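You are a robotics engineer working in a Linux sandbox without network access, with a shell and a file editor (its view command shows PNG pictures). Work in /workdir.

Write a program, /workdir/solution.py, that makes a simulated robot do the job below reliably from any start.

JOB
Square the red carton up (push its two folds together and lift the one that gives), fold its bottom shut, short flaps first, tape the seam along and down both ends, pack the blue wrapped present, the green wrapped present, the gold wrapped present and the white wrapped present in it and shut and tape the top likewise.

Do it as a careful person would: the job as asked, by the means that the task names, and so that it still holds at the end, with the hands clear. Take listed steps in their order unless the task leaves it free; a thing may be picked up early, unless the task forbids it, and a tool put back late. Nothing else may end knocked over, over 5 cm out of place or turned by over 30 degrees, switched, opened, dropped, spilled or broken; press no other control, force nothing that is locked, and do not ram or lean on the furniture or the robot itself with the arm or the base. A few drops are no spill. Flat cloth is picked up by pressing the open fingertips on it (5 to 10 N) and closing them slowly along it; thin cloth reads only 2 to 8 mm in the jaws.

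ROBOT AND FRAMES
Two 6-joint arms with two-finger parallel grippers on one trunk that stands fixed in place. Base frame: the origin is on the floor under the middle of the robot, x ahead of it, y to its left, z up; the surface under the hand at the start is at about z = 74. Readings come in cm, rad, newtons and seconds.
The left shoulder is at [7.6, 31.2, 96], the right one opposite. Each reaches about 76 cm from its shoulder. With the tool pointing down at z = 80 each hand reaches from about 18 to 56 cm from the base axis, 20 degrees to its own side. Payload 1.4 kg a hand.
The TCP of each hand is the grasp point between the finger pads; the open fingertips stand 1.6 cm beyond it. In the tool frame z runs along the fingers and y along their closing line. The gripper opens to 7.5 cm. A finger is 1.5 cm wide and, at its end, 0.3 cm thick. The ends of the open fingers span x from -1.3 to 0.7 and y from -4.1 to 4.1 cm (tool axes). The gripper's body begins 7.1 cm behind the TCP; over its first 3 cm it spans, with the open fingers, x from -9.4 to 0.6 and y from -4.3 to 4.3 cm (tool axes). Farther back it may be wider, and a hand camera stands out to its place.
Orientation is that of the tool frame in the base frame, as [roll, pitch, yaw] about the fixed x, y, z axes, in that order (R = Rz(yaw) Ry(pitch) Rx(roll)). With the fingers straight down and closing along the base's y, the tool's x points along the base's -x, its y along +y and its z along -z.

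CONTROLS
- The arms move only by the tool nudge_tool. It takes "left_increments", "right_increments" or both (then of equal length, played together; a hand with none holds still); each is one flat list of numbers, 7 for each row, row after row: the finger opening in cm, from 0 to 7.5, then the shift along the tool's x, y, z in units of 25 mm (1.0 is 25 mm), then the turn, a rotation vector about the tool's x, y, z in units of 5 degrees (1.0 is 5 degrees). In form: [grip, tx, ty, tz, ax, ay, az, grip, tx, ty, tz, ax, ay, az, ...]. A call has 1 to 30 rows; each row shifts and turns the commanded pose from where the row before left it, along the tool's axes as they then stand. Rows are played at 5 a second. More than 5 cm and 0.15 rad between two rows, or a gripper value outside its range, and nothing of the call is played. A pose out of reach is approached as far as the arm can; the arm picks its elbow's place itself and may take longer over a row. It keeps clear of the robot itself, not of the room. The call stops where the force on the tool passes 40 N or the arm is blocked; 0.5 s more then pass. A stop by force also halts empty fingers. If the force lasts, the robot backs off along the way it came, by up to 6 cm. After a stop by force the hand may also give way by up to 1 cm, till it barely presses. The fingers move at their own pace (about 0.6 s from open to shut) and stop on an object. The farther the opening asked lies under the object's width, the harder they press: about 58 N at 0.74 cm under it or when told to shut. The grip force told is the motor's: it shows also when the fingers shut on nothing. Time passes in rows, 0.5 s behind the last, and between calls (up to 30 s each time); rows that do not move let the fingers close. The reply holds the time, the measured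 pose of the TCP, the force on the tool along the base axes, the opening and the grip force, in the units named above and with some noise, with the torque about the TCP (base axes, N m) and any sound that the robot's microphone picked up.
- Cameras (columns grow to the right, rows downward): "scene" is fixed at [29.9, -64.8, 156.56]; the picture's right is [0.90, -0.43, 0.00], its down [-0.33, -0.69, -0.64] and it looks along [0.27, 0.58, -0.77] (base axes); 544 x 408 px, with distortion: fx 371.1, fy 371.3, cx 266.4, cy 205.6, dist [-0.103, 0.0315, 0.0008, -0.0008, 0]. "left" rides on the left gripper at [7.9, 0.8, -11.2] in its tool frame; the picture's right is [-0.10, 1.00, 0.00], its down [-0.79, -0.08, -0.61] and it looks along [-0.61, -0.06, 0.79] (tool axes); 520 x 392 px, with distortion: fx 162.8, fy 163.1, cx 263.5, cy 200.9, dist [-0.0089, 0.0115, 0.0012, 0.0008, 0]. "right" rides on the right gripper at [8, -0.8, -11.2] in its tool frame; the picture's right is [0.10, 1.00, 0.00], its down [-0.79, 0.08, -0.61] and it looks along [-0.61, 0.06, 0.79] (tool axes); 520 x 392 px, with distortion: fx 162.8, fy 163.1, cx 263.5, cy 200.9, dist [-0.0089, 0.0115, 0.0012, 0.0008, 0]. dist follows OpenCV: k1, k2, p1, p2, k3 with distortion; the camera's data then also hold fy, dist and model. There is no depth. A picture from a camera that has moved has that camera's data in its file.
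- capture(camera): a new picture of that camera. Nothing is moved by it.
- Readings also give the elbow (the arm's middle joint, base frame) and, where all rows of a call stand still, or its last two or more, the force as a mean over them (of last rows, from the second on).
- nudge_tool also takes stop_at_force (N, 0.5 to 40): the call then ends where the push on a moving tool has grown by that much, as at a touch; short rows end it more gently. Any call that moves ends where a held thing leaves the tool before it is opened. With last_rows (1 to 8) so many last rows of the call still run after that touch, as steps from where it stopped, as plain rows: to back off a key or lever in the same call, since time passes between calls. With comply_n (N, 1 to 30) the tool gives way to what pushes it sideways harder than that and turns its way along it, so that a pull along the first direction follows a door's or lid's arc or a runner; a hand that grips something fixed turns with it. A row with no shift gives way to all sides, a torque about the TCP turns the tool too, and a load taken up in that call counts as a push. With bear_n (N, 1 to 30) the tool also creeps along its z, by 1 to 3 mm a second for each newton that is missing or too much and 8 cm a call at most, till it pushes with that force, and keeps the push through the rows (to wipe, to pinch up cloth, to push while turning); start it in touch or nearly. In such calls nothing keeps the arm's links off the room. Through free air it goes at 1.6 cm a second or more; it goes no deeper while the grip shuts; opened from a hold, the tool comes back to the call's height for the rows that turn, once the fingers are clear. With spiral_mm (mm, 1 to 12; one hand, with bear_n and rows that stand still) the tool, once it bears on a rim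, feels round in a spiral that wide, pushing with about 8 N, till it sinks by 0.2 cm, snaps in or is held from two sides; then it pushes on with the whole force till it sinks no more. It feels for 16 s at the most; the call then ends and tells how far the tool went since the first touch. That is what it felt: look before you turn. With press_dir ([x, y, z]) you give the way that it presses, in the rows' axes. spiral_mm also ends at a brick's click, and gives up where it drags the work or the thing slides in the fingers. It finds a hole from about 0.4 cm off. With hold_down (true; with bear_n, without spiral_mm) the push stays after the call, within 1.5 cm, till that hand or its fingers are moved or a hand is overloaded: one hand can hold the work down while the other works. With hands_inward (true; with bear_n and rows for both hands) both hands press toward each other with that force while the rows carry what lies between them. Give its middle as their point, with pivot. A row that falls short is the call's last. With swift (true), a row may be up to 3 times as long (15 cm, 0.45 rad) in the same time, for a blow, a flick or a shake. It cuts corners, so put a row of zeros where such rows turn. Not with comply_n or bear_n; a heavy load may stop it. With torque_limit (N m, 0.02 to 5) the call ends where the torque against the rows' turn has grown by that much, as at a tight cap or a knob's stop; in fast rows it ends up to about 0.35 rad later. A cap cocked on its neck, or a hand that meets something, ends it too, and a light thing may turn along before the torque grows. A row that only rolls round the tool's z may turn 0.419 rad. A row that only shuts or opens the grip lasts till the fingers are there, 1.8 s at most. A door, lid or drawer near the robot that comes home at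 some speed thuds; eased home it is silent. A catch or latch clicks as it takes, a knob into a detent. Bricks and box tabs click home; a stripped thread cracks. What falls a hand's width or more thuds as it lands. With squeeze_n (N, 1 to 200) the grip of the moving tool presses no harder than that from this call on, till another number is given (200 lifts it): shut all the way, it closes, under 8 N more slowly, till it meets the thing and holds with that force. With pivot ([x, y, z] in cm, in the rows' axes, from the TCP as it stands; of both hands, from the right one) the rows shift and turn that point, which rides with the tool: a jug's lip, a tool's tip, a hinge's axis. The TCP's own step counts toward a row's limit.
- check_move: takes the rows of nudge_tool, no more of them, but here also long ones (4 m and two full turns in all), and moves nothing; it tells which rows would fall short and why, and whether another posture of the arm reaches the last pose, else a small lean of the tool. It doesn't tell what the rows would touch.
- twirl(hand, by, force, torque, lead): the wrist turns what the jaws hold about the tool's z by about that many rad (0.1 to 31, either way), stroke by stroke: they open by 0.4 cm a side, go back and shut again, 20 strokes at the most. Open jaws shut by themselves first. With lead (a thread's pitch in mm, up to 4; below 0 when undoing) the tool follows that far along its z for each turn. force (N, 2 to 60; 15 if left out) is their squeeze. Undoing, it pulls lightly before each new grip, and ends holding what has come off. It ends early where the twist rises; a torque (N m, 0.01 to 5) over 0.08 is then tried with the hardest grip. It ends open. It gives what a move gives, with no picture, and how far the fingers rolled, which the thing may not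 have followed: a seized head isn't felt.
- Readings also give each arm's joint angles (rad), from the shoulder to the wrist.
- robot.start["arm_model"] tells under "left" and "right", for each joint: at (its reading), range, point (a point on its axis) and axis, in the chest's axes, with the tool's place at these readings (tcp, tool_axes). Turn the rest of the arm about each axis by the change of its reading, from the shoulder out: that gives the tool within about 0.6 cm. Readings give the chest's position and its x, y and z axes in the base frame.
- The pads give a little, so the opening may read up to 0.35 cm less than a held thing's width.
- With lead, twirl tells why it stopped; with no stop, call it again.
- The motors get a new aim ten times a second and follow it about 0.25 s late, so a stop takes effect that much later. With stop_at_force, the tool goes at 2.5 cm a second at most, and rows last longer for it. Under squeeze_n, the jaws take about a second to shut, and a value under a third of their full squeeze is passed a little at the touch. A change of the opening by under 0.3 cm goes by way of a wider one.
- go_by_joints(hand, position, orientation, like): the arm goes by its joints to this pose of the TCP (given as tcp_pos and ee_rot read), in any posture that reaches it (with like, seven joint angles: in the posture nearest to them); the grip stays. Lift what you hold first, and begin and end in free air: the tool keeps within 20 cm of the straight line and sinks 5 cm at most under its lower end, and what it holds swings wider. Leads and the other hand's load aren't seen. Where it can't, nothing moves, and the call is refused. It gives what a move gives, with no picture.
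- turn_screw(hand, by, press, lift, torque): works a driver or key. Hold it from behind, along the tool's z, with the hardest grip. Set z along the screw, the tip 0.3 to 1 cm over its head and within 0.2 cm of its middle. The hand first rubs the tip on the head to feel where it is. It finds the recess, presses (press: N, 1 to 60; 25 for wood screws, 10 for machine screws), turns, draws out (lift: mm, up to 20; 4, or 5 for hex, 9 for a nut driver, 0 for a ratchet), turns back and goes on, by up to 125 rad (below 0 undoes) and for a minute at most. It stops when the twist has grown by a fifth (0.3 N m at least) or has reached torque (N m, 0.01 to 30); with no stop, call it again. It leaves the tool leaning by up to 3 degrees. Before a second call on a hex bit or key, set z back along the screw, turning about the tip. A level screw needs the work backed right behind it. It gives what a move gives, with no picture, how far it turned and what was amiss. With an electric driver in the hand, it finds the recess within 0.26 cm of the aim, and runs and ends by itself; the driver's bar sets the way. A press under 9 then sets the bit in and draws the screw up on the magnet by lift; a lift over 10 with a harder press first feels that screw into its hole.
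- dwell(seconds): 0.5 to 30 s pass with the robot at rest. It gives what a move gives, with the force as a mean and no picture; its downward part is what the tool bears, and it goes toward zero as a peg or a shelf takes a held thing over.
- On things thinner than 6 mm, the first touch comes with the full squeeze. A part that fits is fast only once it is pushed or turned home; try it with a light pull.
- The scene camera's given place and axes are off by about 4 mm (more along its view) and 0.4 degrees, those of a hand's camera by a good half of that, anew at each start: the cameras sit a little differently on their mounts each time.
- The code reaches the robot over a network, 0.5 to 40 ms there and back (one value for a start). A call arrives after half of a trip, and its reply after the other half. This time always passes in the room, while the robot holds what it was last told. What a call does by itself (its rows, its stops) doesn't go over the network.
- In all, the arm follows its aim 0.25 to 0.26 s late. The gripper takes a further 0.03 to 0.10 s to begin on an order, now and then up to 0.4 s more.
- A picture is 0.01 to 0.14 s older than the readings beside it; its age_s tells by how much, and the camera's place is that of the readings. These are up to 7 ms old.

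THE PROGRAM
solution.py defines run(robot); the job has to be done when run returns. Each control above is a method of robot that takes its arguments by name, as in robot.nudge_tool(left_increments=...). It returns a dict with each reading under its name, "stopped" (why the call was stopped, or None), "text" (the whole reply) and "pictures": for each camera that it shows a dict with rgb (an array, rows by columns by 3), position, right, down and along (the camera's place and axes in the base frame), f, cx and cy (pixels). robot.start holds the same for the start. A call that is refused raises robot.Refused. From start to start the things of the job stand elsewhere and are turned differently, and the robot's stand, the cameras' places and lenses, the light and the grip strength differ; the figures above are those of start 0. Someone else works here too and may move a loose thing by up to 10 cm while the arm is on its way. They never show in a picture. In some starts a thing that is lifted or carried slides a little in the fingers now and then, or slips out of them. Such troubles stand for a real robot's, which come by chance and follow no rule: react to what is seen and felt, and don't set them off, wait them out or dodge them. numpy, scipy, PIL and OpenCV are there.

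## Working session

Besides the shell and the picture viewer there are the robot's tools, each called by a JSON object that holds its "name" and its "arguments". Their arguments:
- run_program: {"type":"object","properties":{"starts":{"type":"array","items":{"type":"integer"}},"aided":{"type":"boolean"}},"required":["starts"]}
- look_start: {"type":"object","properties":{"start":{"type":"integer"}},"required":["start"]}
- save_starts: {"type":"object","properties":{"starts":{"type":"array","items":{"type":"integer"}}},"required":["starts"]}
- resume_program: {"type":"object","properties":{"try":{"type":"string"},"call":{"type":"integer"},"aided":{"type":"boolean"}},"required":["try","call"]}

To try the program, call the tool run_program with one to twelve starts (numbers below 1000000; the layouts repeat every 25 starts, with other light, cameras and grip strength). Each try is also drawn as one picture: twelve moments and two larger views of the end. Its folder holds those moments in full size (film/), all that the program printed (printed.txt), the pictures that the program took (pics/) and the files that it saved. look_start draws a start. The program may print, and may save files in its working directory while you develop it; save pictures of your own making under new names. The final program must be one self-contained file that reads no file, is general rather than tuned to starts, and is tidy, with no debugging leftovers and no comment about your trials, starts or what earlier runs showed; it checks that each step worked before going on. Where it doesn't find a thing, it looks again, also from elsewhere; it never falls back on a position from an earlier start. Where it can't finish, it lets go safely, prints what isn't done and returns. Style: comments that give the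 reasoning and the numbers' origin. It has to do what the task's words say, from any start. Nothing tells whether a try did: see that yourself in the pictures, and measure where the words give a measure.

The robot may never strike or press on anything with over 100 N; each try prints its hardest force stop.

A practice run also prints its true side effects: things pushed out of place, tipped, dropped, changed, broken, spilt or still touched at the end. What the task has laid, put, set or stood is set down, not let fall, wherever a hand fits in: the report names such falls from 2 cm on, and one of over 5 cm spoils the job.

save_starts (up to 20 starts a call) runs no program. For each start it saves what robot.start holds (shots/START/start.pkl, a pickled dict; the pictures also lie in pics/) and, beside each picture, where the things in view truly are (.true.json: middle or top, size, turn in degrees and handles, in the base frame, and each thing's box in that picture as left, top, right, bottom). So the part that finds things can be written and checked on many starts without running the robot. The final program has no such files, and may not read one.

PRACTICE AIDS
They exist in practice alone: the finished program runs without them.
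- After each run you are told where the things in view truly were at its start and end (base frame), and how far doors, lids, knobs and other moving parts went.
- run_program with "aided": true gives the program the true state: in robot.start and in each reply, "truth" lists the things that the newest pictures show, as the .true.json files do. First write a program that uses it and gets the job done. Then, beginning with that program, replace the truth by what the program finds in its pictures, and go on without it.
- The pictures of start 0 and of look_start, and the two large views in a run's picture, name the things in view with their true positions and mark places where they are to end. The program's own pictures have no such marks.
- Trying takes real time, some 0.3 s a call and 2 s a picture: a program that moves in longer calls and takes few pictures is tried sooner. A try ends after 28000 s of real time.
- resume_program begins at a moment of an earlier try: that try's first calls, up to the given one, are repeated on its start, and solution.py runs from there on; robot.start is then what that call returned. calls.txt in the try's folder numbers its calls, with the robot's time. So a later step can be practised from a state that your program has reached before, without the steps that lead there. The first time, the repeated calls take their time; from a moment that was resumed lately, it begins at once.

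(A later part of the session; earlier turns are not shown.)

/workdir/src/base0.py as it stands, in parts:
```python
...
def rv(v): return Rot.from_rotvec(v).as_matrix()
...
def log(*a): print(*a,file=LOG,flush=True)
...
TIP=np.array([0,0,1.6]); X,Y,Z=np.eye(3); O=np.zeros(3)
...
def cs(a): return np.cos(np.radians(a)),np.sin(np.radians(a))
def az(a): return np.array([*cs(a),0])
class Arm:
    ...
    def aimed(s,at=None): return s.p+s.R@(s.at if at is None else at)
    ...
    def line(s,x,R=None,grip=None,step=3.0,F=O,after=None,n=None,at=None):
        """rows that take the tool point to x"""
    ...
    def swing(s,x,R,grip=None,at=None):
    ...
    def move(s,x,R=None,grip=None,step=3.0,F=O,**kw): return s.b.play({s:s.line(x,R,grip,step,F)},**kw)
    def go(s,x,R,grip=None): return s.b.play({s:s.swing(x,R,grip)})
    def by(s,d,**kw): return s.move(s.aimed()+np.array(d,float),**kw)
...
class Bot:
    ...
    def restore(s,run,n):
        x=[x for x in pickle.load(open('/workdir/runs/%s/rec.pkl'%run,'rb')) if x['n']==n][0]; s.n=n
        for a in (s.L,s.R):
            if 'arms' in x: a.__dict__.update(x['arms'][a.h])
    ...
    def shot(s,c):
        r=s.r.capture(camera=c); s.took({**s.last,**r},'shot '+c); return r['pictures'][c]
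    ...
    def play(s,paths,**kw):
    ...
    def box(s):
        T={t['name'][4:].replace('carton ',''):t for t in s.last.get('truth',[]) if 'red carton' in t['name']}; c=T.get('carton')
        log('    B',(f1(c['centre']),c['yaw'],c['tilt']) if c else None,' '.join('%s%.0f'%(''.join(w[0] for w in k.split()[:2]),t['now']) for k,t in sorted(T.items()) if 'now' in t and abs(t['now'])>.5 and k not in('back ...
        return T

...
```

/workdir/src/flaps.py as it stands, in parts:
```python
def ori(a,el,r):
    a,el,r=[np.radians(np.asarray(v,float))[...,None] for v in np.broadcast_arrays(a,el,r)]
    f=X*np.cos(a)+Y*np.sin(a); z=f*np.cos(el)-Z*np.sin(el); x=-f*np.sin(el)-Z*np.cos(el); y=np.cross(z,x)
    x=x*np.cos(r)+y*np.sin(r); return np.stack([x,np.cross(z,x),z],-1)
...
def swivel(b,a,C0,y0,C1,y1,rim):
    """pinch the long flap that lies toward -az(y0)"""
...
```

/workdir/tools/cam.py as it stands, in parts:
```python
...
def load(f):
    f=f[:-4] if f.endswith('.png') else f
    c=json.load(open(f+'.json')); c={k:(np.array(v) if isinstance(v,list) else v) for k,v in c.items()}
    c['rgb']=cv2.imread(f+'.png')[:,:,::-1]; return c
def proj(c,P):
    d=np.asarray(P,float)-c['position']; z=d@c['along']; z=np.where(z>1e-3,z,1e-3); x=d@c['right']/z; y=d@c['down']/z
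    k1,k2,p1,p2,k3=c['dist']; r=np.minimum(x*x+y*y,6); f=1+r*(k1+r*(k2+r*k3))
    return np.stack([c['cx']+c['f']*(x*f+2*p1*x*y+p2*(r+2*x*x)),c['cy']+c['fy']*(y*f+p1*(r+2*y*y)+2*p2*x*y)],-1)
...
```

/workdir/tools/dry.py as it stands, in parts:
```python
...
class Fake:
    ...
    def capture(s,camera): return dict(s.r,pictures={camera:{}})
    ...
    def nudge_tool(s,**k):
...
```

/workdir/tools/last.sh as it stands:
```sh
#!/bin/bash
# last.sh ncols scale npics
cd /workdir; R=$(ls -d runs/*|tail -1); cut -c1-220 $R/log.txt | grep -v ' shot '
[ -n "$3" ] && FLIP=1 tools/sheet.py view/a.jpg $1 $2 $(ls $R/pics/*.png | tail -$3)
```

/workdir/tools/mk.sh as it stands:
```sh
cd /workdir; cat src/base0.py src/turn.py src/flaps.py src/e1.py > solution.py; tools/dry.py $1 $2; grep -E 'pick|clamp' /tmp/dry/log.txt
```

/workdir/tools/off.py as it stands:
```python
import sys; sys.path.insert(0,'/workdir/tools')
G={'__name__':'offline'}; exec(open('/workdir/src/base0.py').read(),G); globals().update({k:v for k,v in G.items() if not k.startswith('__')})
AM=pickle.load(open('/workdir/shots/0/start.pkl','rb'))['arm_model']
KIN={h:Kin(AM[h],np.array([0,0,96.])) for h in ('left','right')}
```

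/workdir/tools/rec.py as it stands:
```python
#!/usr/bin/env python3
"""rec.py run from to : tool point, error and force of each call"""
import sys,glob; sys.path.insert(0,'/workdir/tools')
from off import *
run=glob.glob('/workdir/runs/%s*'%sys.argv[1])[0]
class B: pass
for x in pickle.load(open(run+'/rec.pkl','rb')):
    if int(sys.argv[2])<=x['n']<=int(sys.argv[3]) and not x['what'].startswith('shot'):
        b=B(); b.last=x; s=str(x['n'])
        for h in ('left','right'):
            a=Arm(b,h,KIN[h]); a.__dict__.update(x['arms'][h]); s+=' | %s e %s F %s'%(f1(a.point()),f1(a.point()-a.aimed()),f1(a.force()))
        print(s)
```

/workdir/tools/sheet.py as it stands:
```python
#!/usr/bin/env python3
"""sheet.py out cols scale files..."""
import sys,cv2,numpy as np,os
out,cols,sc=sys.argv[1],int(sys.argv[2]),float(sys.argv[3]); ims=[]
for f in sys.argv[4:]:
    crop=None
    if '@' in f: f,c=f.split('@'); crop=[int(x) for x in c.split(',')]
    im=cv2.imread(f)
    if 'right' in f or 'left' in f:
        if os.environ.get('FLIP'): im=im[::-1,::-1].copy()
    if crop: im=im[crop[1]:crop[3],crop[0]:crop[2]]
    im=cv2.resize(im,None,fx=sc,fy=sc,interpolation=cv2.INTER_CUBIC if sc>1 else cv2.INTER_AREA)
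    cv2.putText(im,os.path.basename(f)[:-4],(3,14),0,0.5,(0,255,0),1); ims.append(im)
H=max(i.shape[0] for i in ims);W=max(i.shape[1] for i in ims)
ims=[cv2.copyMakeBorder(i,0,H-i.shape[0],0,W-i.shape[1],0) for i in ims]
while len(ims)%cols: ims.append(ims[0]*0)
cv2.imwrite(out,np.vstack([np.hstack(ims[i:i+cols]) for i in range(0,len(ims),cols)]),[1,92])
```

View /workdir/view/a.jpg

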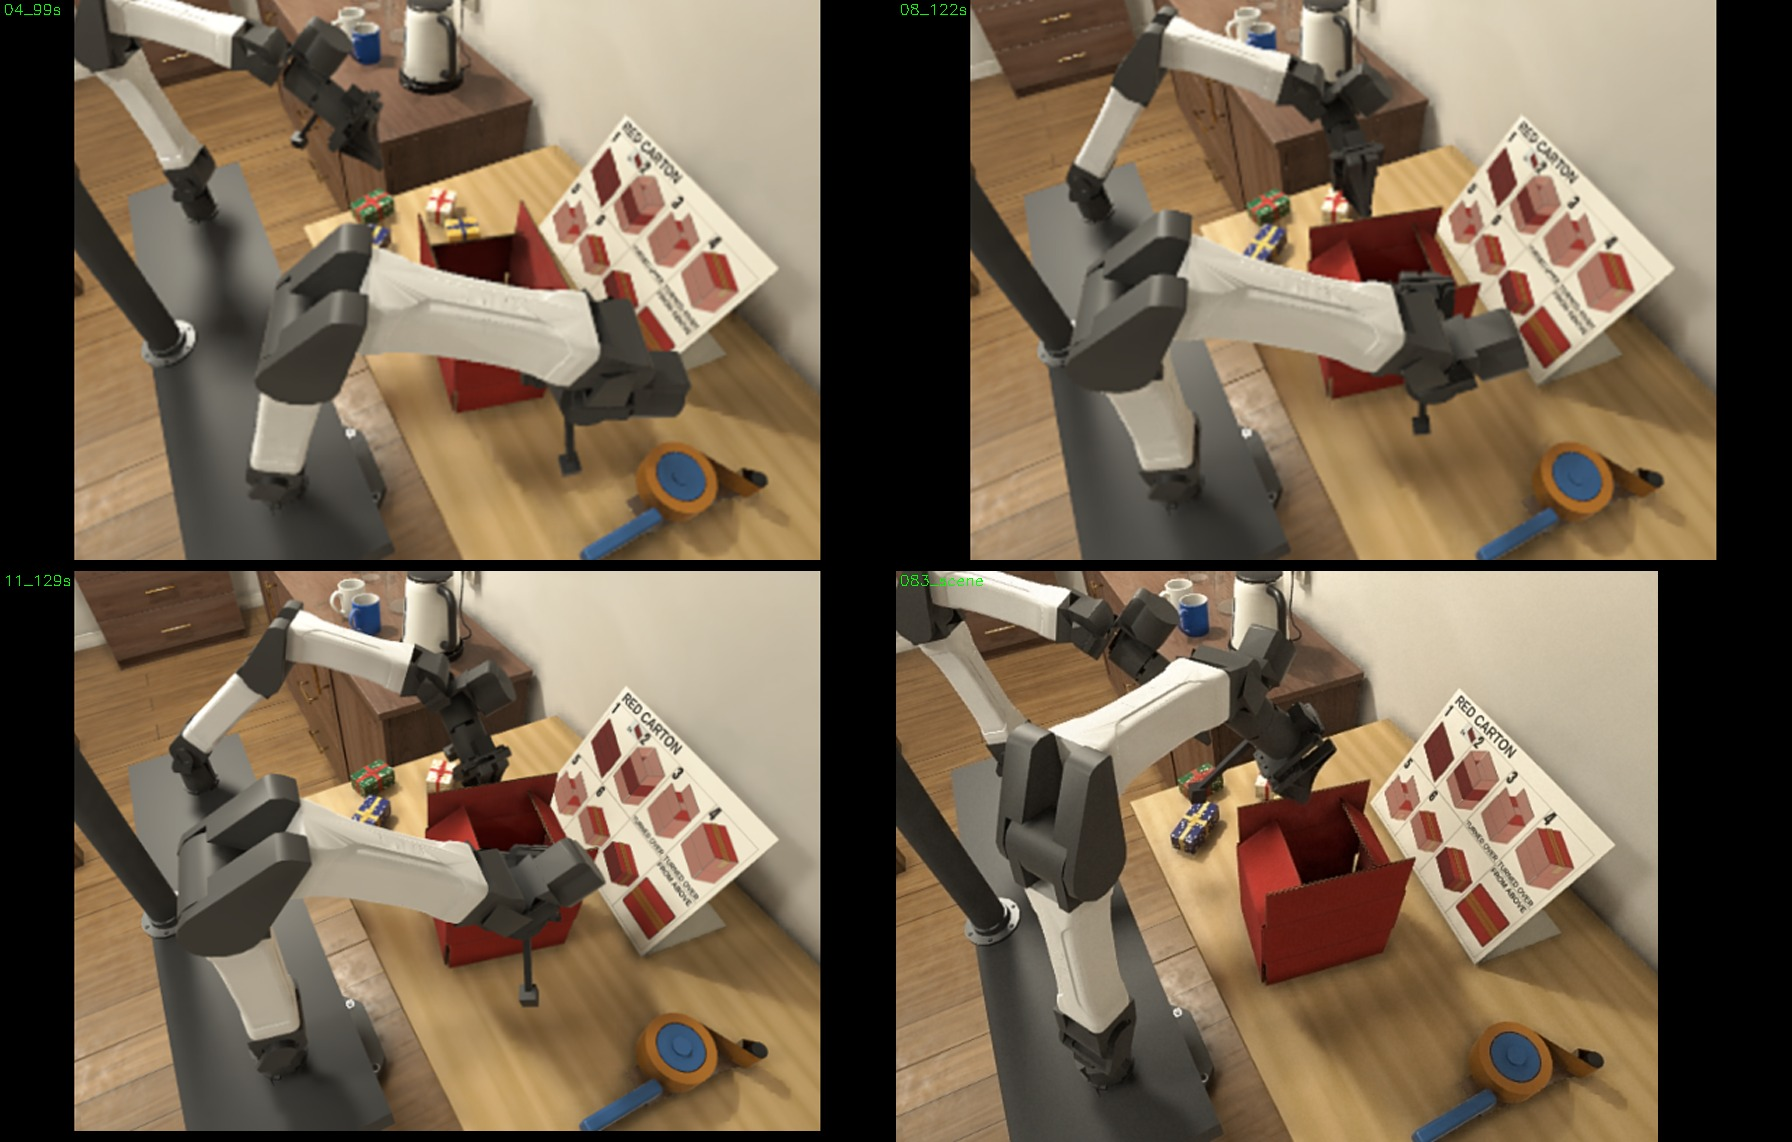

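```bash
cd /workdir; tools/rec.py 020 46 54; cat runs/020_start21/solution.py | tail -8; ls runs/01[0-4]*/solution.py; grep -n "def gun\|def take\|def grab" -A22 runs/014_start22/solution.py | head -70
```

```text
46 | 47.9,-2.5,95.5 e -0.0,-0.0,-0.5 F -0.1,1.0,0.4 | 42.9,-31.4,95.5 e 0.1,0.1,-0.5 F -1.0,-1.4,1.4
47 | 47.9,-7.7,96.3 e 1.1,1.6,0.3 F -0.3,-4.4,-2.1 | 44.4,-25.5,96.5 e 0.3,-0.8,0.5 F 0.3,2.7,-2.7
48 | 47.9,-10.0,94.8 e 1.5,0.9,2.3 F -0.1,-4.0,-4.8 | 45.0,-23.2,93.9 e 0.7,-0.2,1.4 F 0.5,1.8,-4.8
49 | 47.0,-8.2,96.4 e 0.0,-0.0,-0.4 F -0.3,1.0,0.7 | 43.8,-25.8,96.4 e 0.0,-0.0,-0.3 F -0.7,-0.8,1.0
50 | 47.3,-11.1,92.8 e 0.7,-1.3,3.5 F 0.6,-0.5,-5.8 | 44.8,-23.2,90.6 e 0.7,0.8,1.3 F -0.4,-0.9,-3.5
52 | 46.9,-9.8,95.4 e 0.2,-0.3,-0.3 F -0.7,1.4,0.9 | 44.1,-24.4,95.4 e -0.0,-0.0,-0.2 F -0.8,-0.9,1.1
53 | 48.1,-1.7,97.3 e 0.0,-0.0,-0.4 F -0.7,1.0,0.8 | 42.6,-32.0,97.5 e -0.1,0.3,-0.2 F -0.9,-1.1,1.5
    a.go(*f(-1),5); follow(b,{a:f},[0],5); follow(b,{a:f},[0],5,grip=0); b.box()
    follow(b,{a:f},np.linspace(0,1,11)[1:],3); b.box(); follow(b,{a:f},[1],4,grip=4); follow(b,{a:f},[2],3); b.box()
def run(robot):
    b=Bot(robot); b.restore('019_start21',45); L,R=b.L,b.R; QUIET[0]=True
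    C=np.array([43.9,-16.7,0]); rim=92.2
    shorts(b,C,-10,rim); b.shot('scene'); T=b.box()
    L.go([38,8,100],ori(-45,40,0))
    swivel(b,R,C,-10,np.array([44,-19,0]),-100,rim); b.shot('scene'); b.box()
runs/010_start21/solution.py
runs/011_start21/solution.py
runs/012_start22/solution.py
runs/013_start22/solution.py
runs/014_start22/solution.py
```

```bash
cd /workdir; sed -n '/^def run/,$p' runs/014_start22/solution.py | head -50; python3 -c "
import pickle
r=pickle.load(open('runs/019_start21/rec.pkl','rb'))
s=pickle.load(open('shots/21/start.pkl','rb'))
import json,glob
for f in glob.glob('shots/21/pics/*scene.true.json'):
    for t in json.load(open(f))['things']:
        if 'flap' not in t['name'] and 'wall' not in t['name']: print(t)
"
```

```text
def run(robot):
    b=Bot(robot); L,R=b.L,b.R; QUIET[0]=True
    R.go([40,-40,92],frame([.3,0,-1],-X)); b.shot('right')
    g=b.truth('blue tape gun'); u=az(g['yaw']); H=np.array(g['handles'][0]); G=np.column_stack([u,np.cross(Z,u),Z])
    cb,sb=cs(45); Rt=frame(-Z*cb+u*sb,-u); P=H+2.5*u-.3*Z
    R.at=O; R.go(P+9*Z-2*u,Rt,5.5); R.move(P,step=1); R.by(O,grip=0); b.shot('right')
    p,Rm=R.pose(); Gt=Rm.T@G; o=Rm.T@(H-p)
    R.at=o+Gt@[23.4,-3.3,0]; R.load=(4.4,o+Gt@[10,0,0]); R.by(15*Z)
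    def att(gam,head=0):
        c,s=cs(gam); f=az(head); u=f*c-Z*s; v=f*s+Z*c
        return np.column_stack([u,v,np.cross(u,v)])@Gt.T
    for gam,y,F,x0,x1 in ((45,-9.5,8,54,45),(45,-24,16,58,48),(20,-34,10,62,52)):
        QUIET[0]=True
        R.go([x0,y,86],att(gam,0))
        R.move([x0,y,78],step=2); R.move([x0,y,76.2],step=.5)
        QUIET[0]=False
        R.move([x0,y,76.2],F=[0,0,-F],step=.5); b.dwell(1)
        for x in (x0-2,x1):
            R.move([x,y,76.2],F=[0,0,-F],step=.5)
        R.by(O,step=.5); R.by(2*Z,step=.5); b.shot('scene'); b.show('gun','tape'); R.by(6*Z,step=1); b.shot('scene')
{'name': 'red carton', 'centre': [41.6, -10.3, 74.2], 'size': [22.0, 10.1, 0.4], 'yaw': -83.0, 'tilt': 0, 'foot_top_z': [74.0, 74.3]}
{'name': 'wrapped present', 'centre': [34.5, 11.7, 75.9], 'size': [11.5, 5.2, 3.8], 'yaw': 43.0, 'tilt': 0, 'foot_top_z': [74.0, 77.8], 'box': [198, 170, 223, 208]}
{'name': 'red carton inside', 'top': [37.2, -10.9, 82.3], 'size': [20.8, 14.8], 'yaw': -83.0}
{'name': 'wrapped present', 'centre': [40.6, 25.3, 76.0], 'size': [8.5, 5.5, 4.0], 'yaw': 15.0, 'tilt': 0, 'foot_top_z': [74.0, 78.0], 'box': [202, 137, 234, 165]}
{'name': 'wrapped present', 'centre': [54.5, 6.0, 75.7], 'size': [7.0, 5.0, 3.4], 'yaw': -2.0, 'tilt': 0, 'foot_top_z': [74.0, 77.4], 'box': [273, 165, 301, 189]}
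{'name': 'wrapped present', 'centre': [54.7, 18.6, 76.0], 'size': [7.5, 5.4, 4.0], 'yaw': 50.0, 'tilt': 0, 'foot_top_z': [74.0, 78.0], 'box': [264, 138, 279, 158]}
```

```bash
cd /workdir; cat > src/shut.py <<'E'
def where(b):
    T={t['name'][4:].replace('carton ',''):t for t in b.last['truth'] if 'red carton' in t['name']}
    f,k=np.array(T['carton']['centre']),np.array(T['back wall']['centre']); C=(f+k)/2+5.05*Z
    y=(T['carton']['yaw']+100)%180-100; return C,y
def shut(b,C,yaw):
    A,B=b.R,b.L; s,l=az(yaw),az(yaw+90)
    def on(out,half,drop,th,r,along,off,M):
        c,n=cs(th); d=-out*n+Z*c; nr=out*c+Z*n
        return C+half*out-drop*Z+r*d+off*nr+along, -nr*M*100/r*np.clip(th/15,0,1)
    def run(spec,ths,n=3):
        paths={}
        for a,f in spec.items():
            path=None
            for th in ths:
                x,F,R,g=f(th); path=a.line(x,R,g,F=F,after=path,n=n)
            paths[a]=path
        ok=b.play(paths); b.box(); return ok
    A.at=TIP-3.9*Y; B.at=TIP
    el=lambda th,a,c: a+(c-a)*np.clip(th/80,0,1)
    far=lambda th:(*on(s,11.17,.35,th,5.2,-1.5*l,.45,.19),ori(yaw+el(th,70,80),el(th,32,52),0),7.5)
    near=lambda th:(*on(-s,11.17,.35,th,5.2,4*l,.6,.19),ori(yaw-25,el(th,15,25),0),0)
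    b.play({A:A.swing(far(-30)[0]+6*Z,far(-30)[2],7.5),B:B.swing(near(-30)[0]+3*Z,near(-30)[2],0)})
    run({A:far,B:near},[-30],4); run({A:far,B:near},[-15,0,15,30,45]); run({A:far,B:near},[60,75,88,98])
    b.shot('scene')
    A.at=TIP; A.move(C-.8*l-1.3*Z,F=-2.6*Z,step=.5); b.box()
    A.move(A.aimed(),F=-5*Z,step=.5)
    B.by(-5*s+4*Z,step=1.5); b.box()
    left=lambda th:(*on(l,8.17,0,th,5.6,-3.2*s,.6,.27),ori(yaw-45,el(th,20,40),0),0)
    B.move(C-16*s+14*l+7*Z,left(-30)[2]); run({B:left},[-30],4); run({B:left},[-15,0,15,30,45]); b.shot('scene')
    A.by(-9*A.R[:,2]+3*Z,step=1.5); b.box()
    run({B:left},[60,75,90])
    right=lambda th:(*on(-l,8.17,0,th,5.8,5*s,.6,.27),ori(yaw+70,el(th,20,32),0),0)
    A.move(right(-30)[0]+6*Z,right(-30)[2],0); run({A:right},[-30],4); run({A:right},[-15,0,15,30,45]); run({A:right},[60,75,90])
    B.move(B.aimed(),F=-8*Z); A.move(A.aimed(),F=-8*Z); b.box(); b.shot('scene')
    x=B.aimed(); R0=B.R; R1=R0@rv(Z*np.radians(15)); R1=R1 if R1[2,1]<0 else R0@rv(-Z*np.radians(15))
    path=B.line(x,R1,F=-8*Z,step=1)
    for g in np.linspace(.75,7.5,10): path.append((x-R1@(TIP+g/2*Y),R1,g,-8*Z))
    B.at=TIP+3.75*Y; b.play({B:path}); b.box()
    B.move(x,R0,F=-8*Z,step=1); B.at=TIP; B.move(B.aimed(),F=-18*Z,step=1); b.box()
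    A.by(-8*l+6*Z); b.box(); b.shot('scene'); b.shot('left'); b.shot('right')
E
cat > src/e1.py <<'E'
def run(robot):
    b=Bot(robot); b.restore('019_start21',45); L,R=b.L,b.R; QUIET[0]=True
    L.go([38,8,100],ori(-45,40,0))
    swivel(b,R,np.array([43.9,-16.7,0]),-10,np.array([44,-18,0]),-100,92.2); R.go([40,-36,106],ori(50,25,0)); b.shot('scene'); b.box()
    C,yaw=where(b); log(C,yaw); QUIET[0]=False
    if abs(yaw)>45: C,yaw=np.array([44,-18,92.2]),-10
    shut(b,C,yaw)
E
sed -i 's#src/flaps.py#src/flaps.py src/shut.py#' tools/mk.sh; sh tools/mk.sh 019_start21 45
```

```text
dry ok
pick right 0.30 [ 0. 40.  0.  0. -1.]
```

{"name": "resume_program", "arguments": {"try": "019_start21", "call": 45, "aided": true}}

```text
start 21: the program crashed; ended at 101 s after 9 calls; force stops 0; side effects: none; picture: runs/022_start21/film.png
truly, at the start (base frame, cm): red carton middle [41.6, -10.3, 74.2], turned -83.0 degrees; wrapped present middle [34.5, 11.7, 75.9], turned 43.0 degrees; red carton inside top [37.2, -10.9, 82.3], turned -83.0 degrees; wrapped present middle [40.6, 25.3, 76.0], turned 15.0 degrees; wrapped present middle [54.5, 6.0, 75.7], turned -2.0 degrees; wrapped present middle [54.7, 18.6, 76.0], turned 50.0 degrees; red carton left bottom flap middle [32.5, -8.4, 74.8], turned to 0.0 degrees (shut 90.0, open 0.0); red carton front bottom flap middle [32.5, -11.5, 74.2], turned to 0.0 degrees (shut 90.0, open 0.0); red carton left wall middle [41.2, -7.3, 74.8], turned to 2.0 degrees (shut 90.0, open 0.0); red carton back bottom flap middle [34.5, -27.3, 75.1], turned to 0.0 degrees (shut 90.0, open 0.0); red carton back wall middle [43.6, -26.2, 75.1], turned to 178.0 degrees (shut 90.0, open 0.0); red carton left top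 flap middle [49.9, -6.3, 74.8], turned to 0.0 degrees (shut 90.0, open 0.0); red carton front top flap middle [50.6, -9.2, 74.2], turned to 0.0 degrees (shut 90.0, open 0.0); red carton back top flap middle [52.6, -25.1, 75.1], turned to 0.0 degrees (shut 90.0, open 0.0)
truly, at the end (base frame, cm): red carton middle [54.4, 1.5, 87.1], turned -147.0 degrees; wrapped present middle [34.8, 13.7, 75.9], turned 39.0 degrees; red carton inside top [58.9, -5.3, 91.6], turned -147.0 degrees; wrapped present middle [40.6, 25.3, 76.0], turned 15.0 degrees; wrapped present middle [55.2, 9.7, 75.7], turned -16.0 degrees; wrapped present middle [54.7, 18.6, 76.0], turned 50.0 degrees; red carton front bottom flap middle [54.4, 1.5, 96.3], turned to 1.0 degrees (shut 90.0, open 0.0); red carton right bottom flap middle [47.1, -12.4, 95.9], turned to 1.5 degrees (shut 90.0, open 0.0); red carton right wall middle [47.0, -12.5, 87.1], turned to 70.6 degrees (shut 90.0, open 0.0); red carton front top flap middle [54.4, 1.5, 78.0], turned to -0.1 degrees (shut 90.0, open 0.0); red carton left bottom flap middle [65.7, -0.4, 95.9], turned to 1.2 degrees (shut 90.0, open 0.0); red carton back bottom flap middle [58.4, -14.3, 96.3], turned to -0.1 degrees (shut 90.0, open 0.0); red carton right top flap middle [47.0, -12.5, 78.4], turned to -0.0 degrees (shut 90.0, open 0.0); red carton left wall middle [65.8, -0.4, 87.1], turned to 70.6 degrees (shut 90.0, open 0.0); red carton back wall middle [58.4, -14.3, 87.1], turned to 109.4 degrees (shut 90.0, open 0.0); red carton left top flap middle [65.7, -0.4, 78.4], turned to 1.2 degrees (shut 90.0, open 0.0)
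truly, parts that move: red carton left bottom flap turns from 90 (shut) to 0 (open) degrees: 0 at the start, 0 to 1.3 on the way, 1.2 at the end; red carton front bottom flap turns from 90 (shut) to 0 (open) degrees: 0 at the start, 0 to 1 on the way, 1 at the end; red carton left wall turns from 90 (shut) to 0 (open) degrees: 2 at the start, 2 to 86.9 on the way, 70.6 at the end; red carton back bottom flap turns from 90 (shut) to 0 (open) degrees: 0 at the start, -0.1 to 0 on the way, -0.1 at the end; red carton back wall turns from 90 (shut) to 0 (open) degrees: 178 at the start, 93.1 to 178 on the way, 109.4 at the end; red carton left top flap turns from 90 (shut) to 0 (open) degrees: 0 at the start, 0 to 1.2 on the way, 1.2 at the end; red carton front top flap turns from 90 (shut) to 0 (open) degrees: 0 at the start, -0.1 to 1.5 on the way, -0.1 at the end; red carton back top flap turns from 90 (shut) to 0 (open) degrees: 0 at the start, -0.3 to 0.3 on the way, 0.3 at the end
Traceback (most recent call last):
  File "solution.py", line 302, in run
    shut(b,C,yaw)
    ~~~~^^^^^^^^^
  File "solution.py", line 277, in shut
    b.play({A:A.swing(far(-30)[0]+6*Z,far(-30)[2],7.5),B:B.swing(near(-30)[0]+3*Z,near(-30)[2],0)})
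              ~~~~~~~^^^^^^^^^^^^^^^^^^^^^^^^^^^^^^^^^
  File "solution.py", line 81, in swing
    if e>0.4: raise RuntimeError('cannot reach %s %s %s %.1f'%(s.h,p,q,e))
              ^^^^^^^^^^^^^^^^^^^^^^^^^^^^^^^^^^^^^^^^^^^^^^^^^^^^^^^^^^^^
RuntimeError: cannot reach right [ 65.6   -2.15 102.93] [ 0.26  1.16  0.21  1.28  0.54 -1.17] 10.2
```

```bash
cd /workdir; tools/last.sh 3 1 6
```

```text
pick right 0.30 [ 0. 40.  0.  0. -1.]
    B ('43.5,-2.8,87.1', -139.0, 90) fb1 lb1 lt1 lw70 rb1 rw70
    B ('53.3,0.9,87.1', -146.0, 90) fb1 lb1 lt1 lw70 rb2 rw70
    B ('54.4,1.5,87.1', -147.0, 90) fb1 lb1 lt1 lw71 rb2 rw71
    B ('54.4,1.5,87.1', -147.0, 90) fb1 lb1 lt1 lw71 rb2 rw71
[56.4  -6.4  92.15] 33.0
```

```bash
cd /workdir; mkdir -p old; mv src/* old/; cat > src/a_geom.py <<'E'
import itertools
from collections import namedtuple

import cv2
import numpy as np
from scipy.optimize import least_squares
from scipy.spatial.transform import Rotation

# Lengths are in cm, forces in N, angles in degrees unless they are joint angles.
X, Y, Z = np.eye(3)
O = np.zeros(3)


class Trouble(Exception):
    """A step did not work."""


# ---------------------------------------------------------------- geometry
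# The helpers take arrays of angles too, so that many poses are judged at once.

def col(v):
    return np.asarray(v, float)[..., None]


def norm(v):
    return np.linalg.norm(v, axis=-1)


def unit(v):
    return np.asarray(v, float) / col(norm(v))


def cos(a):
    return np.cos(np.radians(a))


def sin(a):
    return np.sin(np.radians(a))


def az(a):
    """Level unit vector at this azimuth."""
    return X * col(cos(a)) + Y * col(sin(a))


def azimuth(v):
    return np.degrees(np.arctan2(v[..., 1], v[..., 0]))


def wrap(a, period=360):
    return (a + period / 2) % period - period / 2


def mix(a, b, t):
    return a + (b - a) * np.clip(t, 0, 1)


def rot(axis, angle):
    v = np.asarray(axis) * col(np.radians(angle))
    return Rotation.from_rotvec(v.reshape(-1, 3)).as_matrix().reshape(v.shape + (3,))


def rotvec(R):
    return Rotation.from_matrix(R).as_rotvec(degrees=True)


def frame(z, x):
    """Tool axes with the fingers along z and the flat side turned towards x."""
    z, x = np.broadcast_arrays(unit(z), x)
    x = unit(x - z * col((x * z).sum(-1)))
    return np.stack([x, np.cross(z, x), z], -1)


def aim(heading, dip, roll=0):
    """Tool axes: fingers towards heading and dipping, flat side and camera below."""
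    f, c, s = az(heading), col(cos(dip)), col(sin(dip))
    z, x = f * c - Z * s, -f * s - Z * c
    return frame(z, x * col(cos(roll)) + np.cross(z, x) * col(sin(roll)))


def grid(*axes):
    return np.array(list(itertools.product(*axes)), float)


class Box:
    def __init__(self, centre, yaw, size):
        self.centre, self.yaw, self.size = np.array(centre, float), yaw, np.array(size, float)
        self.axes = rot(Z, yaw)

    def distance(self, points):
        """Negative inside."""
        d = abs((points - self.centre) @ self.axes) - self.size / 2
        return norm(np.maximum(d, 0)) + np.minimum(d.max(-1), 0)

    def corners(self):
        return self.centre + grid(*[(-.5, .5)] * 3) * self.size @ self.axes.T
E
cat > src/b_arm.py <<'E'


# ---------------------------------------------------------------- the arms
# Link lengths and joint ranges are those of the robot's arm model.
BASE_X, BASE_Y, BASE_Z, SHOULDER, UPPER, FORE, CRANK, WRIST = 6, 30, 96, 2, 26.4, 24.5, 6, 7.4
TCP = np.array([4.4, 0, 16.63])          # from the wrist's centre, in tool axes
RANGE = np.array([[-2.58, 3.02], [-1.54, 2.06], [.03, 3.05], [-1.536, 1.536], [.035, 3.107], [-2.06, 2.06]])
STIFFNESS = np.array([80, 80, 80, 10, 10, 10]) * 100.0   # N cm/rad, from the give under load
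FRICTION = np.array([60, 60, 60, 7, 7, 7.0])             # N cm
TIP = np.array([0, 0, 1.6])
CAMERA = np.array([8, 0, -11.2])
OPEN = 7.5

# Where the tool's working point shall be, the tool's axes, the opening, and the force to exert there.
Aim = namedtuple('Aim', 'x R grip force', defaults=(None, None, O))


def inverse(side, p, R):
    """Joint angles for a TCP pose, and how far (rad) they are from their limits."""
    x, z = R[..., 0], R[..., 2]
    w = p - R @ TCP - [BASE_X, side * BASE_Y, BASE_Z]
    psi = azimuth(w)
    out, left = az(psi), az(psi + 90)
    yaw = np.arcsin(np.clip((z * left).sum(-1), -1, 1))
    dip = np.arctan2(-z[..., 2], (z * out).sum(-1))
    under = -col(np.sin(dip)) * out - col(np.cos(dip)) * Z
    roll = np.arctan2((np.cross(under, x) * z).sum(-1), (under * x).sum(-1))
    a, h = (w * out).sum(-1) - SHOULDER - WRIST * np.cos(dip), w[..., 2] + WRIST * np.sin(dip)
    span, fore = np.hypot(a, h), np.hypot(FORE, CRANK)
    bend = np.arccos(np.clip((span ** 2 - UPPER ** 2 - fore ** 2) / (2 * UPPER * fore), -1, 1))
    lean = np.arctan2(a, h) - np.arctan2(fore * np.sin(bend), UPPER + fore * np.cos(bend))
    elbow = bend + np.arctan2(CRANK, FORE)
    q = np.stack([-side * np.radians(psi), lean, elbow, dip - lean - elbow + np.pi / 2,
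                  np.pi / 2 + side * yaw, -side * roll], -1)
    margin = np.minimum(q - RANGE[:, 0], RANGE[:, 1] - q).min(-1)
    return q, np.minimum(margin, (UPPER + fore - span) / 10)


def forward(side, q):
    """TCP, tool axes, and a point on each joint's axis with that axis."""
    q = np.degrees(np.moveaxis(q, -1, 0))
    out, left = az(-side * q[0]), az(90 - side * q[0])

    def leaning(a):
        return out * col(sin(a)) + Z * col(cos(a))

    base = 0 * out + [BASE_X, side * BASE_Y, BASE_Z]
    shoulder = base + SHOULDER * out
    elbow = shoulder + UPPER * leaning(q[1])
    pitch = elbow + FORE * leaning(q[1] + q[2]) + CRANK * leaning(q[1] + q[2] - 90)
    ahead, over = leaning(q[1:4].sum(0)), leaning(q[1:4].sum(0) - 90)
    wrist = pitch + WRIST * ahead
    z = ahead * col(sin(q[4])) - side * left * col(cos(q[4]))
    R = frame(z, -over * col(cos(q[5])) + side * np.cross(z, over) * col(sin(q[5])))
    return (wrist + R @ TCP, R, np.stack([base, shoulder, elbow, pitch, wrist, wrist], -2),
            np.stack([0 * z - side * Z, left, left, left, side * over, -side * z], -2))


def hand_balls(gap):
    """The gripper as balls (x, y, z, radius) in tool axes."""
    h = gap / 2
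    finger = [(.1, h + .15, 1.1, .55), (-.3, h + .4, -.6, 1), (-.6, h + 1, -3.6, 1.3), (-3.2, h + 1, -3.6, 1.3),
              (-6.5, h + 1.1, -6, 1.4), (-1, 2.7, -8.4, 1.8), (-7.8, 2.7, -8.4, 1.8)]
    body = [(-4.4, 0, -10, 3.6), (-4.4, 0, -13.5, 3.6), (-4.4, 0, -17, 4), (3.5, 0, -12, 1.2), (8.4, 0, -11.6, 2.2)]
    return np.array([(x, s * y, z, r) for x, y, z, r in finger for s in (1, -1)] + body)


class Arm:
    def __init__(self, bot, name, side):
        self.bot, self.name, self.side = bot, name, side
        self.at = TIP                     # the working point, in tool axes
        self.load = (0, O)                # weight carried and its place, in tool axes
        self.held = np.zeros((0, 4))      # what is carried, as balls in tool axes
        self.grip = min(OPEN, self.gap())
        self.rest()

    def gap(self):
        return self.bot.state[self.name + '_finger_gap']

    def pose(self):
        state = self.bot.state
        return (np.array(state[self.name + '_tcp_pos'], float),
                Rotation.from_euler('xyz', state[self.name + '_ee_rot']).as_matrix())

    def rest(self):
        """At the start and after a stop the command is the measured pose."""
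        self.command = self.p, self.R = self.pose()
        self.force = O

    def point(self):
        p, R = self.pose()
        return p + R @ self.at

    def aimed(self):
        return self.p + self.R @ self.at

    def joints(self):
        return inverse(self.side, self.p, self.R)[0]

    def levers(self, q, at):
        p, R, points, axes = forward(self.side, q)
        return np.cross(axes, p + R @ at - points)

    def weight_torque(self, q):
        return self.levers(q, self.load[1]) @ Z * self.load[0]

    def pushing(self):
        """The force that the working point exerts, from how far the soft joints lag (good to 1 N)."""
        q = inverse(self.side, *self.pose())[0]
        torque = (inverse(self.side, *self.command)[0] - q) * STIFFNESS - self.weight_torque(q)
        return np.linalg.lstsq(self.levers(q, self.at) / col(FRICTION), torque / FRICTION, rcond=None)[0]

    def balls(self, q, gap):
        """Centres and radii of balls that cover the arm, the hand and what it holds."""
        p, R, points, axes = forward(self.side, q)
        hand = np.vstack([hand_balls(gap), self.held])
        shoulder, elbow, pitch, wrist = (points[..., i, :] for i in (1, 2, 3, 4))
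        over = self.side * axes[..., 4, :]
        crank = 4.5 * unit(np.cross(pitch - elbow, axes[..., 2, :]))
        links = [(wrist + 5 * over, 3.6), (pitch, 4.6), (elbow, 5.5), (mix(shoulder, elbow, .6), 4.5)]
        links += [(mix(elbow + crank, pitch, t), 4) for t in (.1, .33, .55, .78)]
        centres = np.concatenate([p[..., None, :] + hand[:, :3] @ np.swapaxes(R, -1, -2),
                                  np.stack([c for c, _ in links], -2)], -2)
        return centres, np.r_[hand[:, 3], [r for _, r in links]]

    def row(self, p, R, grip, force):
        """One row. The joints are springs, so the command leads the aim by what force and load bend them."""
        q, margin = inverse(self.side, p, R)
        if margin < -.06:
            raise Trouble('the %s hand cannot reach %s' % (self.name, p.round()))
        lead = (self.levers(q, self.at) @ force + self.weight_torque(q)) / STIFFNESS
        p1, R1 = forward(self.side, np.clip(q + lead, RANGE[:, 0] + .01, RANGE[:, 1] - .01))[:2]
        p0, R0 = self.command
        shift, turn = R0.T @ (p1 - p0), rotvec(R0.T @ R1)
        allowed = 1 / max(1, norm(shift) / 4.9, norm(turn) / 8.5)
        shift, turn = shift * allowed, turn * allowed
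        self.command = p0 + R0 @ shift, R0 @ rot(turn, 1)
        self.p, self.R, self.grip, self.force = p, R, grip, force
        return [float(v) for v in (grip, *shift / 2.5, *turn / 5)]

    def move(self, x=None, R=None, grip=None, force=O, step=3., **options):
        return self.bot.move({self: [Aim(x, R, grip, force)]}, step, **options)

    def shift(self, by, **options):
        return self.move(self.aimed() + by, **options)


class Bot:
    """Both arms, and the things that they have to keep clear of."""

    def __init__(self, robot):
        self.robot, self.state = robot, robot.start
        self.left, self.right = Arm(self, 'left', 1), Arm(self, 'right', -1)
        self.table = 74.
        self.things = {}
        self.random = np.random.default_rng(0)

    def other(self, arm):
        return self.right if arm is self.left else self.left

    def play(self, steps, **options):
        """Plays (TCP, axes, opening, force) steps. Tells whether they ran to their end."""
        for k in range(0, len(next(iter(steps.values()))), 30):
            rows = {arm.name + '_increments': [v for step in own[k:k + 30] for v in arm.row(*step)]
                    for arm, own in steps.items()}
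            self.state = self.robot.nudge_tool(**rows, **options)
            if self.state['stopped'] or 'out of reach' in self.state['text']:
                for arm in steps:
                    arm.rest()
                return False
        return True

    def move(self, aims, step=3., **options):
        """Straight lines through the aims, with the hands in time; step is the way per row."""
        steps = {arm: [(arm.p, arm.R, arm.grip, arm.force)] for arm in aims}
        for leg in zip(*aims.values()):
            ends, count = [], 1
            for arm, goal in zip(aims, leg):
                p0, R0, grip0, force0 = steps[arm][-1]
                x0 = p0 + R0 @ arm.at
                x, R, grip, force = (old if new is None else new
                                     for old, new in zip((x0, R0, grip0, force0), Aim(*goal)))
                turn = rotvec(R0.T @ R)
                count = max(count, norm(x - x0) / step, norm(x - R @ arm.at - p0) / step,
                            norm(turn) / min(7, 3.5 * step), norm(force - force0) / (2.5 * step))
                ends.append((arm, x0, x, R0, turn, grip, force0, force))
            for t in np.linspace(0, 1, int(np.ceil(count)) + 1)[1:]:
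                for arm, x0, x, R0, turn, grip, force0, force in ends:
                    R = R0 @ rot(turn, t)
                    steps[arm].append((mix(x0, x, t) - R @ arm.at, R, grip, mix(force0, force, t)))
        return self.play({arm: own[1:] for arm, own in steps.items()}, **options)

    def clearance(self, arm, q, gap, ignore=()):
        """The least distance of the arm from the table, the things and the other arm."""
        centres, radii = arm.balls(q, gap)
        free = centres[..., 2] - self.table
        for name, box in self.things.items():
            if name not in ignore:
                free = np.minimum(free, box.distance(centres))
        if 'arm' not in ignore:
            other = self.other(arm)
            for centre, radius in zip(*other.balls(other.joints(), other.grip)):
                free = np.minimum(free, norm(centres - centre) - radius)
        return (free - radii).min(-1)

    def route(self, arm, goal, gap):
        """Joint angles of a free way: the straight one, else the shortest by way of one or two other postures."""
        start = arm.joints()
        ends = self.clearance(arm, np.array([start, goal]), gap)
        t = np.linspace(0, 1, 17)[:, None]

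        def slack(a, b):
            # 3 cm cover the lag of the moving arm; close to its ends the way may be as tight as they are.
            q = a[..., None, :] + (b - a)[..., None, :] * t
            wanted = np.minimum(ends[0] - .3 + 6 * norm(q - start), ends[1] - .3 + 6 * norm(q - goal))
            return (self.clearance(arm, q, gap) - np.minimum(3, wanted)).min(-1)

        if slack(start, goal) >= 0:
            return [start, goal]
        for spread in (.25, .45, .7):
            via = mix(start, goal, self.random.random((400, 1))) + self.random.normal(0, spread, (400, 6))
            via = via[((via > RANGE[:, 0] + [0, 0, .5, .1, .1, .1]) & (via < RANGE[:, 1] - [0, 0, .5, .1, .1, .1])).all(1)]
            via = via[self.clearance(arm, via, gap) > 3]
            first, last = via[slack(start, via) >= 0], via[slack(via, goal) >= 0]
            pairs = [(a, b) for a in first for b in last]
            pairs.sort(key=lambda ab: norm(ab[0] - start) + 1.2 * norm(ab[1] - ab[0]) + norm(goal - ab[1]))
            for a, b in pairs[:60]:
                if slack(a, b) >= 0:
                    return [start, a, b, goal]
        raise Trouble('no free way for the %s hand' % arm.name)

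    def travel(self, arm, x, R, grip=None):
        """Takes the working point to x through free air."""
        grip = arm.grip if grip is None else grip
        goal, margin = inverse(arm.side, x - R @ arm.at, R)
        if margin < 0:
            raise Trouble('the %s hand cannot reach %s' % (arm.name, np.round(x)))
        for _ in range(2):
            way = self.route(arm, goal, max(grip, arm.gap()))
            steps = []
            for a, b in zip(way, way[1:]):
                p, R = forward(arm.side, mix(a, b, col(np.linspace(0, 1, 11))))[:2]
                count = 10 * max(norm(np.diff(p, axis=0)).max() / 3.8, abs(b - a)[3:].sum() / 1.6,
                                 norm(rotvec(R[1:] @ np.swapaxes(R[:-1], 1, 2))).max() / 7.3)
                steps += [(*forward(arm.side, mix(a, b, t))[:2], grip, O)
                          for t in np.linspace(0, 1, int(count) + 2)[1:]]
            if self.play({arm: steps}):
                return
        raise Trouble('the %s hand was stopped on its way' % arm.name)

    def choose(self, arm, options, poses, gap, ignore=(), cost=0, room=2.):
        """The option whose poses keep best away from the joints' limits and from obstacles.

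        poses(option) lists working points and axes; it is also called with all options at once.
        """
        score = np.full(len(options), .3)
        for x, R, *_ in poses(options.T):
            q, margin = inverse(arm.side, x - R @ arm.at, R)
            score = np.minimum(score, margin)
            alive = score > -.05
            if alive.any():
                score[alive] = np.minimum(score[alive], .3 * self.clearance(arm, q[alive], gap, ignore) / room)
        best = np.argmax(score - cost)
        return options[best], score[best]
E
cat > src/dev.py <<'E'


# ---- development only
import pickle, os
np.set_printoptions(precision=2, suppress=True, linewidth=170)
LOG=open('log.txt','w') if __name__!='offline' else None
def log(*a): print(*a,file=LOG,flush=True)
def f1(v,d=1): return ','.join('%.*f'%(d,x) for x in v)
QUIET=[True]
class Tap:
    def __init__(s,r): s.r=r; s.start=r.start; s.Refused=r.Refused; s.n=0; s.rec=[]; s.bot=None; s.last=r.start; s.saved={}
    def __getattr__(s,k):
        def call(**kw):
            r=getattr(s.r,k)(**kw); s.n+=1; s.last={**s.last,**r}; b=s.bot
            s.rec.append({**{k:v for k,v in s.last.items() if k!='pictures'},'what':k,'n':s.n,'arms':{a.name:{k:v for k,v in a.__dict__.items() if k!='bot'} for a in (b.left,b.right)},'things':{n:(t.centre,t.yaw,t.size) for n,t in b.things.items()}})
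            extra=[l[:130] for l in r['text'].split('\n') if not l.startswith(('time_s','left_','right_','chest','taken','stops so')) and 'allow a turn' not in l]
            if extra: log('   !!',s.n,extra)
            if k=='nudge_tool' and not QUIET[0]:
                b.state=r
                log(s.n,' | '.join('%s %s e %s F %s g%.1f'%(a.name[0],f1(a.point()),f1(a.point()-a.aimed()),f1(a.pushing(),0),a.gap()) for a in (b.left,b.right) if a.name+'_increments' in kw),state(b) if QUIET[0] is not None else '')
            return r
        return call
    def dump(s): pickle.dump(s.rec,open('rec.pkl','wb'))
def parts(b): return {t['name'][4:].replace('carton ',''):t for t in b.robot.last.get('truth',[]) if 'red carton' in t['name']}
def state(b):
    T=parts(b); c=T.get('carton')
    return 'B %s %s'%('%s/%.0f/%.0f'%(f1(c['centre']),c['yaw'],c['tilt']) if c else None,' '.join('%s%.0f'%(''.join(w[0] for w in k.split()[:2]),t['now']) for k,t in sorted(T.items()) if 'now' in t and abs(t['now'])>2.5 and k not in('back wall','right wall')))
def note(b,*a): log(b.robot.n,*a,state(b))
def truth(b,name): return [t for t in b.robot.last.get('truth',[]) if t['name']==name]
def shot(b,c): return b.robot.capture(camera=c)['pictures'][c]
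def true_things(b):
    for t in b.robot.last.get('truth',[]):
        if t['name']=='wrapped present': b.things['present%.1f'%t['size'][0]]=Box(t['centre'],t['yaw'],t['size'])
        if 'leaflet' in t['name']: b.things['leaflet']=Box(t['centre'],t['yaw'],t['size'])
def where(b):
    T=parts(b); f,k=np.array(T['carton']['centre']),np.array(T['back wall']['centre'])
    return (f+k)/2+5.05*Z,wrap(T['carton']['yaw']+20,180)-20
def begin(robot,cls=Bot,run=None,n=0):
    tap=Tap(robot); b=cls(tap); tap.bot=b; tap.n=n
    if run:
        import glob; x=[x for x in pickle.load(open(glob.glob('/workdir/runs/%s*/rec.pkl'%run)[0],'rb')) if x['n']==n][0]
        for a in (b.left,b.right):
            d=x['arms'][a.name]
            if 'cmd' in d: a.command=d['cmd']; a.p,a.R,a.grip=d['p'],d['R'],d['grip']
            else: a.__dict__.update(d)
        for k,v in x.get('things',{}).items(): b.things[k]=Box(*v)
    return b
def run(robot):
    b=begin(robot,Bot,*RESUME)
    try: experiment(b)
    except Trouble as e: log('TROUBLE',e); raise
    finally: b.robot.dump()
E
cat > tools/off.py <<'E'
import sys,glob; sys.path.insert(0,'/workdir/tools')
G={'__name__':'offline'}
for f in sorted(glob.glob('/workdir/src/[a-z]_*.py'))+['/workdir/src/dev.py']: exec(compile(open(f).read(),f,'exec'),G)
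globals().update({k:v for k,v in G.items() if not k.startswith('__')})
E
cat > /tmp/t.py <<'E'
import sys; sys.path.insert(0,'/workdir/tools')
from off import *
import cam
rec=pickle.load(open('/workdir/runs/021_start21/rec.pkl','rb'))
for x in rec[::2]:
  for h,s in(('left',1),('right',-1)):
    q=np.array(x[h+'_joint angles'])[[0,1,3,4,5,6]]; p,R,P,A=forward(s,q); Rm=Rotation.from_euler('xyz',x[h+'_ee_rot']).as_matrix()
    print(p-x[h+'_tcp_pos'],rotvec(R@Rm.T),abs(inverse(s,p,R)[0]-q).max(), np.abs(np.array([(forward(s,q+1e-5*np.eye(6)[i])[0]-p)/1e-5 for i in range(6)])-np.cross(A,p-P)).max().round(3))
class Rb: start=rec[-1]
b=Bot(Rb); c=cam.load('/workdir/runs/021_start21/pics/093_scene'); im=cv2.resize(c['rgb'][:,:,::-1],None,fx=2.5,fy=2.5,interpolation=cv2.INTER_CUBIC)
for a in(b.left,b.right):
    for p,r in zip(*a.balls(a.joints(),a.gap())): cv2.circle(im,tuple(int(v) for v in cam.proj(c,p)*2.5+.75),int(2.5*r*c['f']/((p-c['position'])@c['along'])),(0,255,0),1)
cv2.imwrite('/workdir/view/a.jpg',im[:,:1100])
E
python3 /tmp/t.py
```

```text
[0.04 0.03 0.03] [-0.02 -0.    0.07] 5.551115123125783e-17 0.0
[ 0.01  0.01 -0.01] [-0.07  0.02 -0.02] 6.661338147750939e-16 0.0
[ 0.01 -0.   -0.07] [ 0.02  0.02 -0.09] 2.220446049250313e-16 0.0
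[ 0.01  0.02 -0.  ] [ 0.07 -0.02  0.11] 5.551115123125783e-16 0.0
[0.04 0.01 0.04] [-0.02 -0.02 -0.07] 5.551115123125783e-16 0.0
[-0.    0.01 -0.01] [-0.   -0.   -0.03] 8.881784197001252e-16 0.0
[-0.02  0.01 -0.02] [-0.02  0.1  -0.09] 6.661338147750939e-16 0.0
[ 0.    0.04 -0.02] [-0.01 -0.02 -0.03] 2.220446049250313e-16 0.0
```

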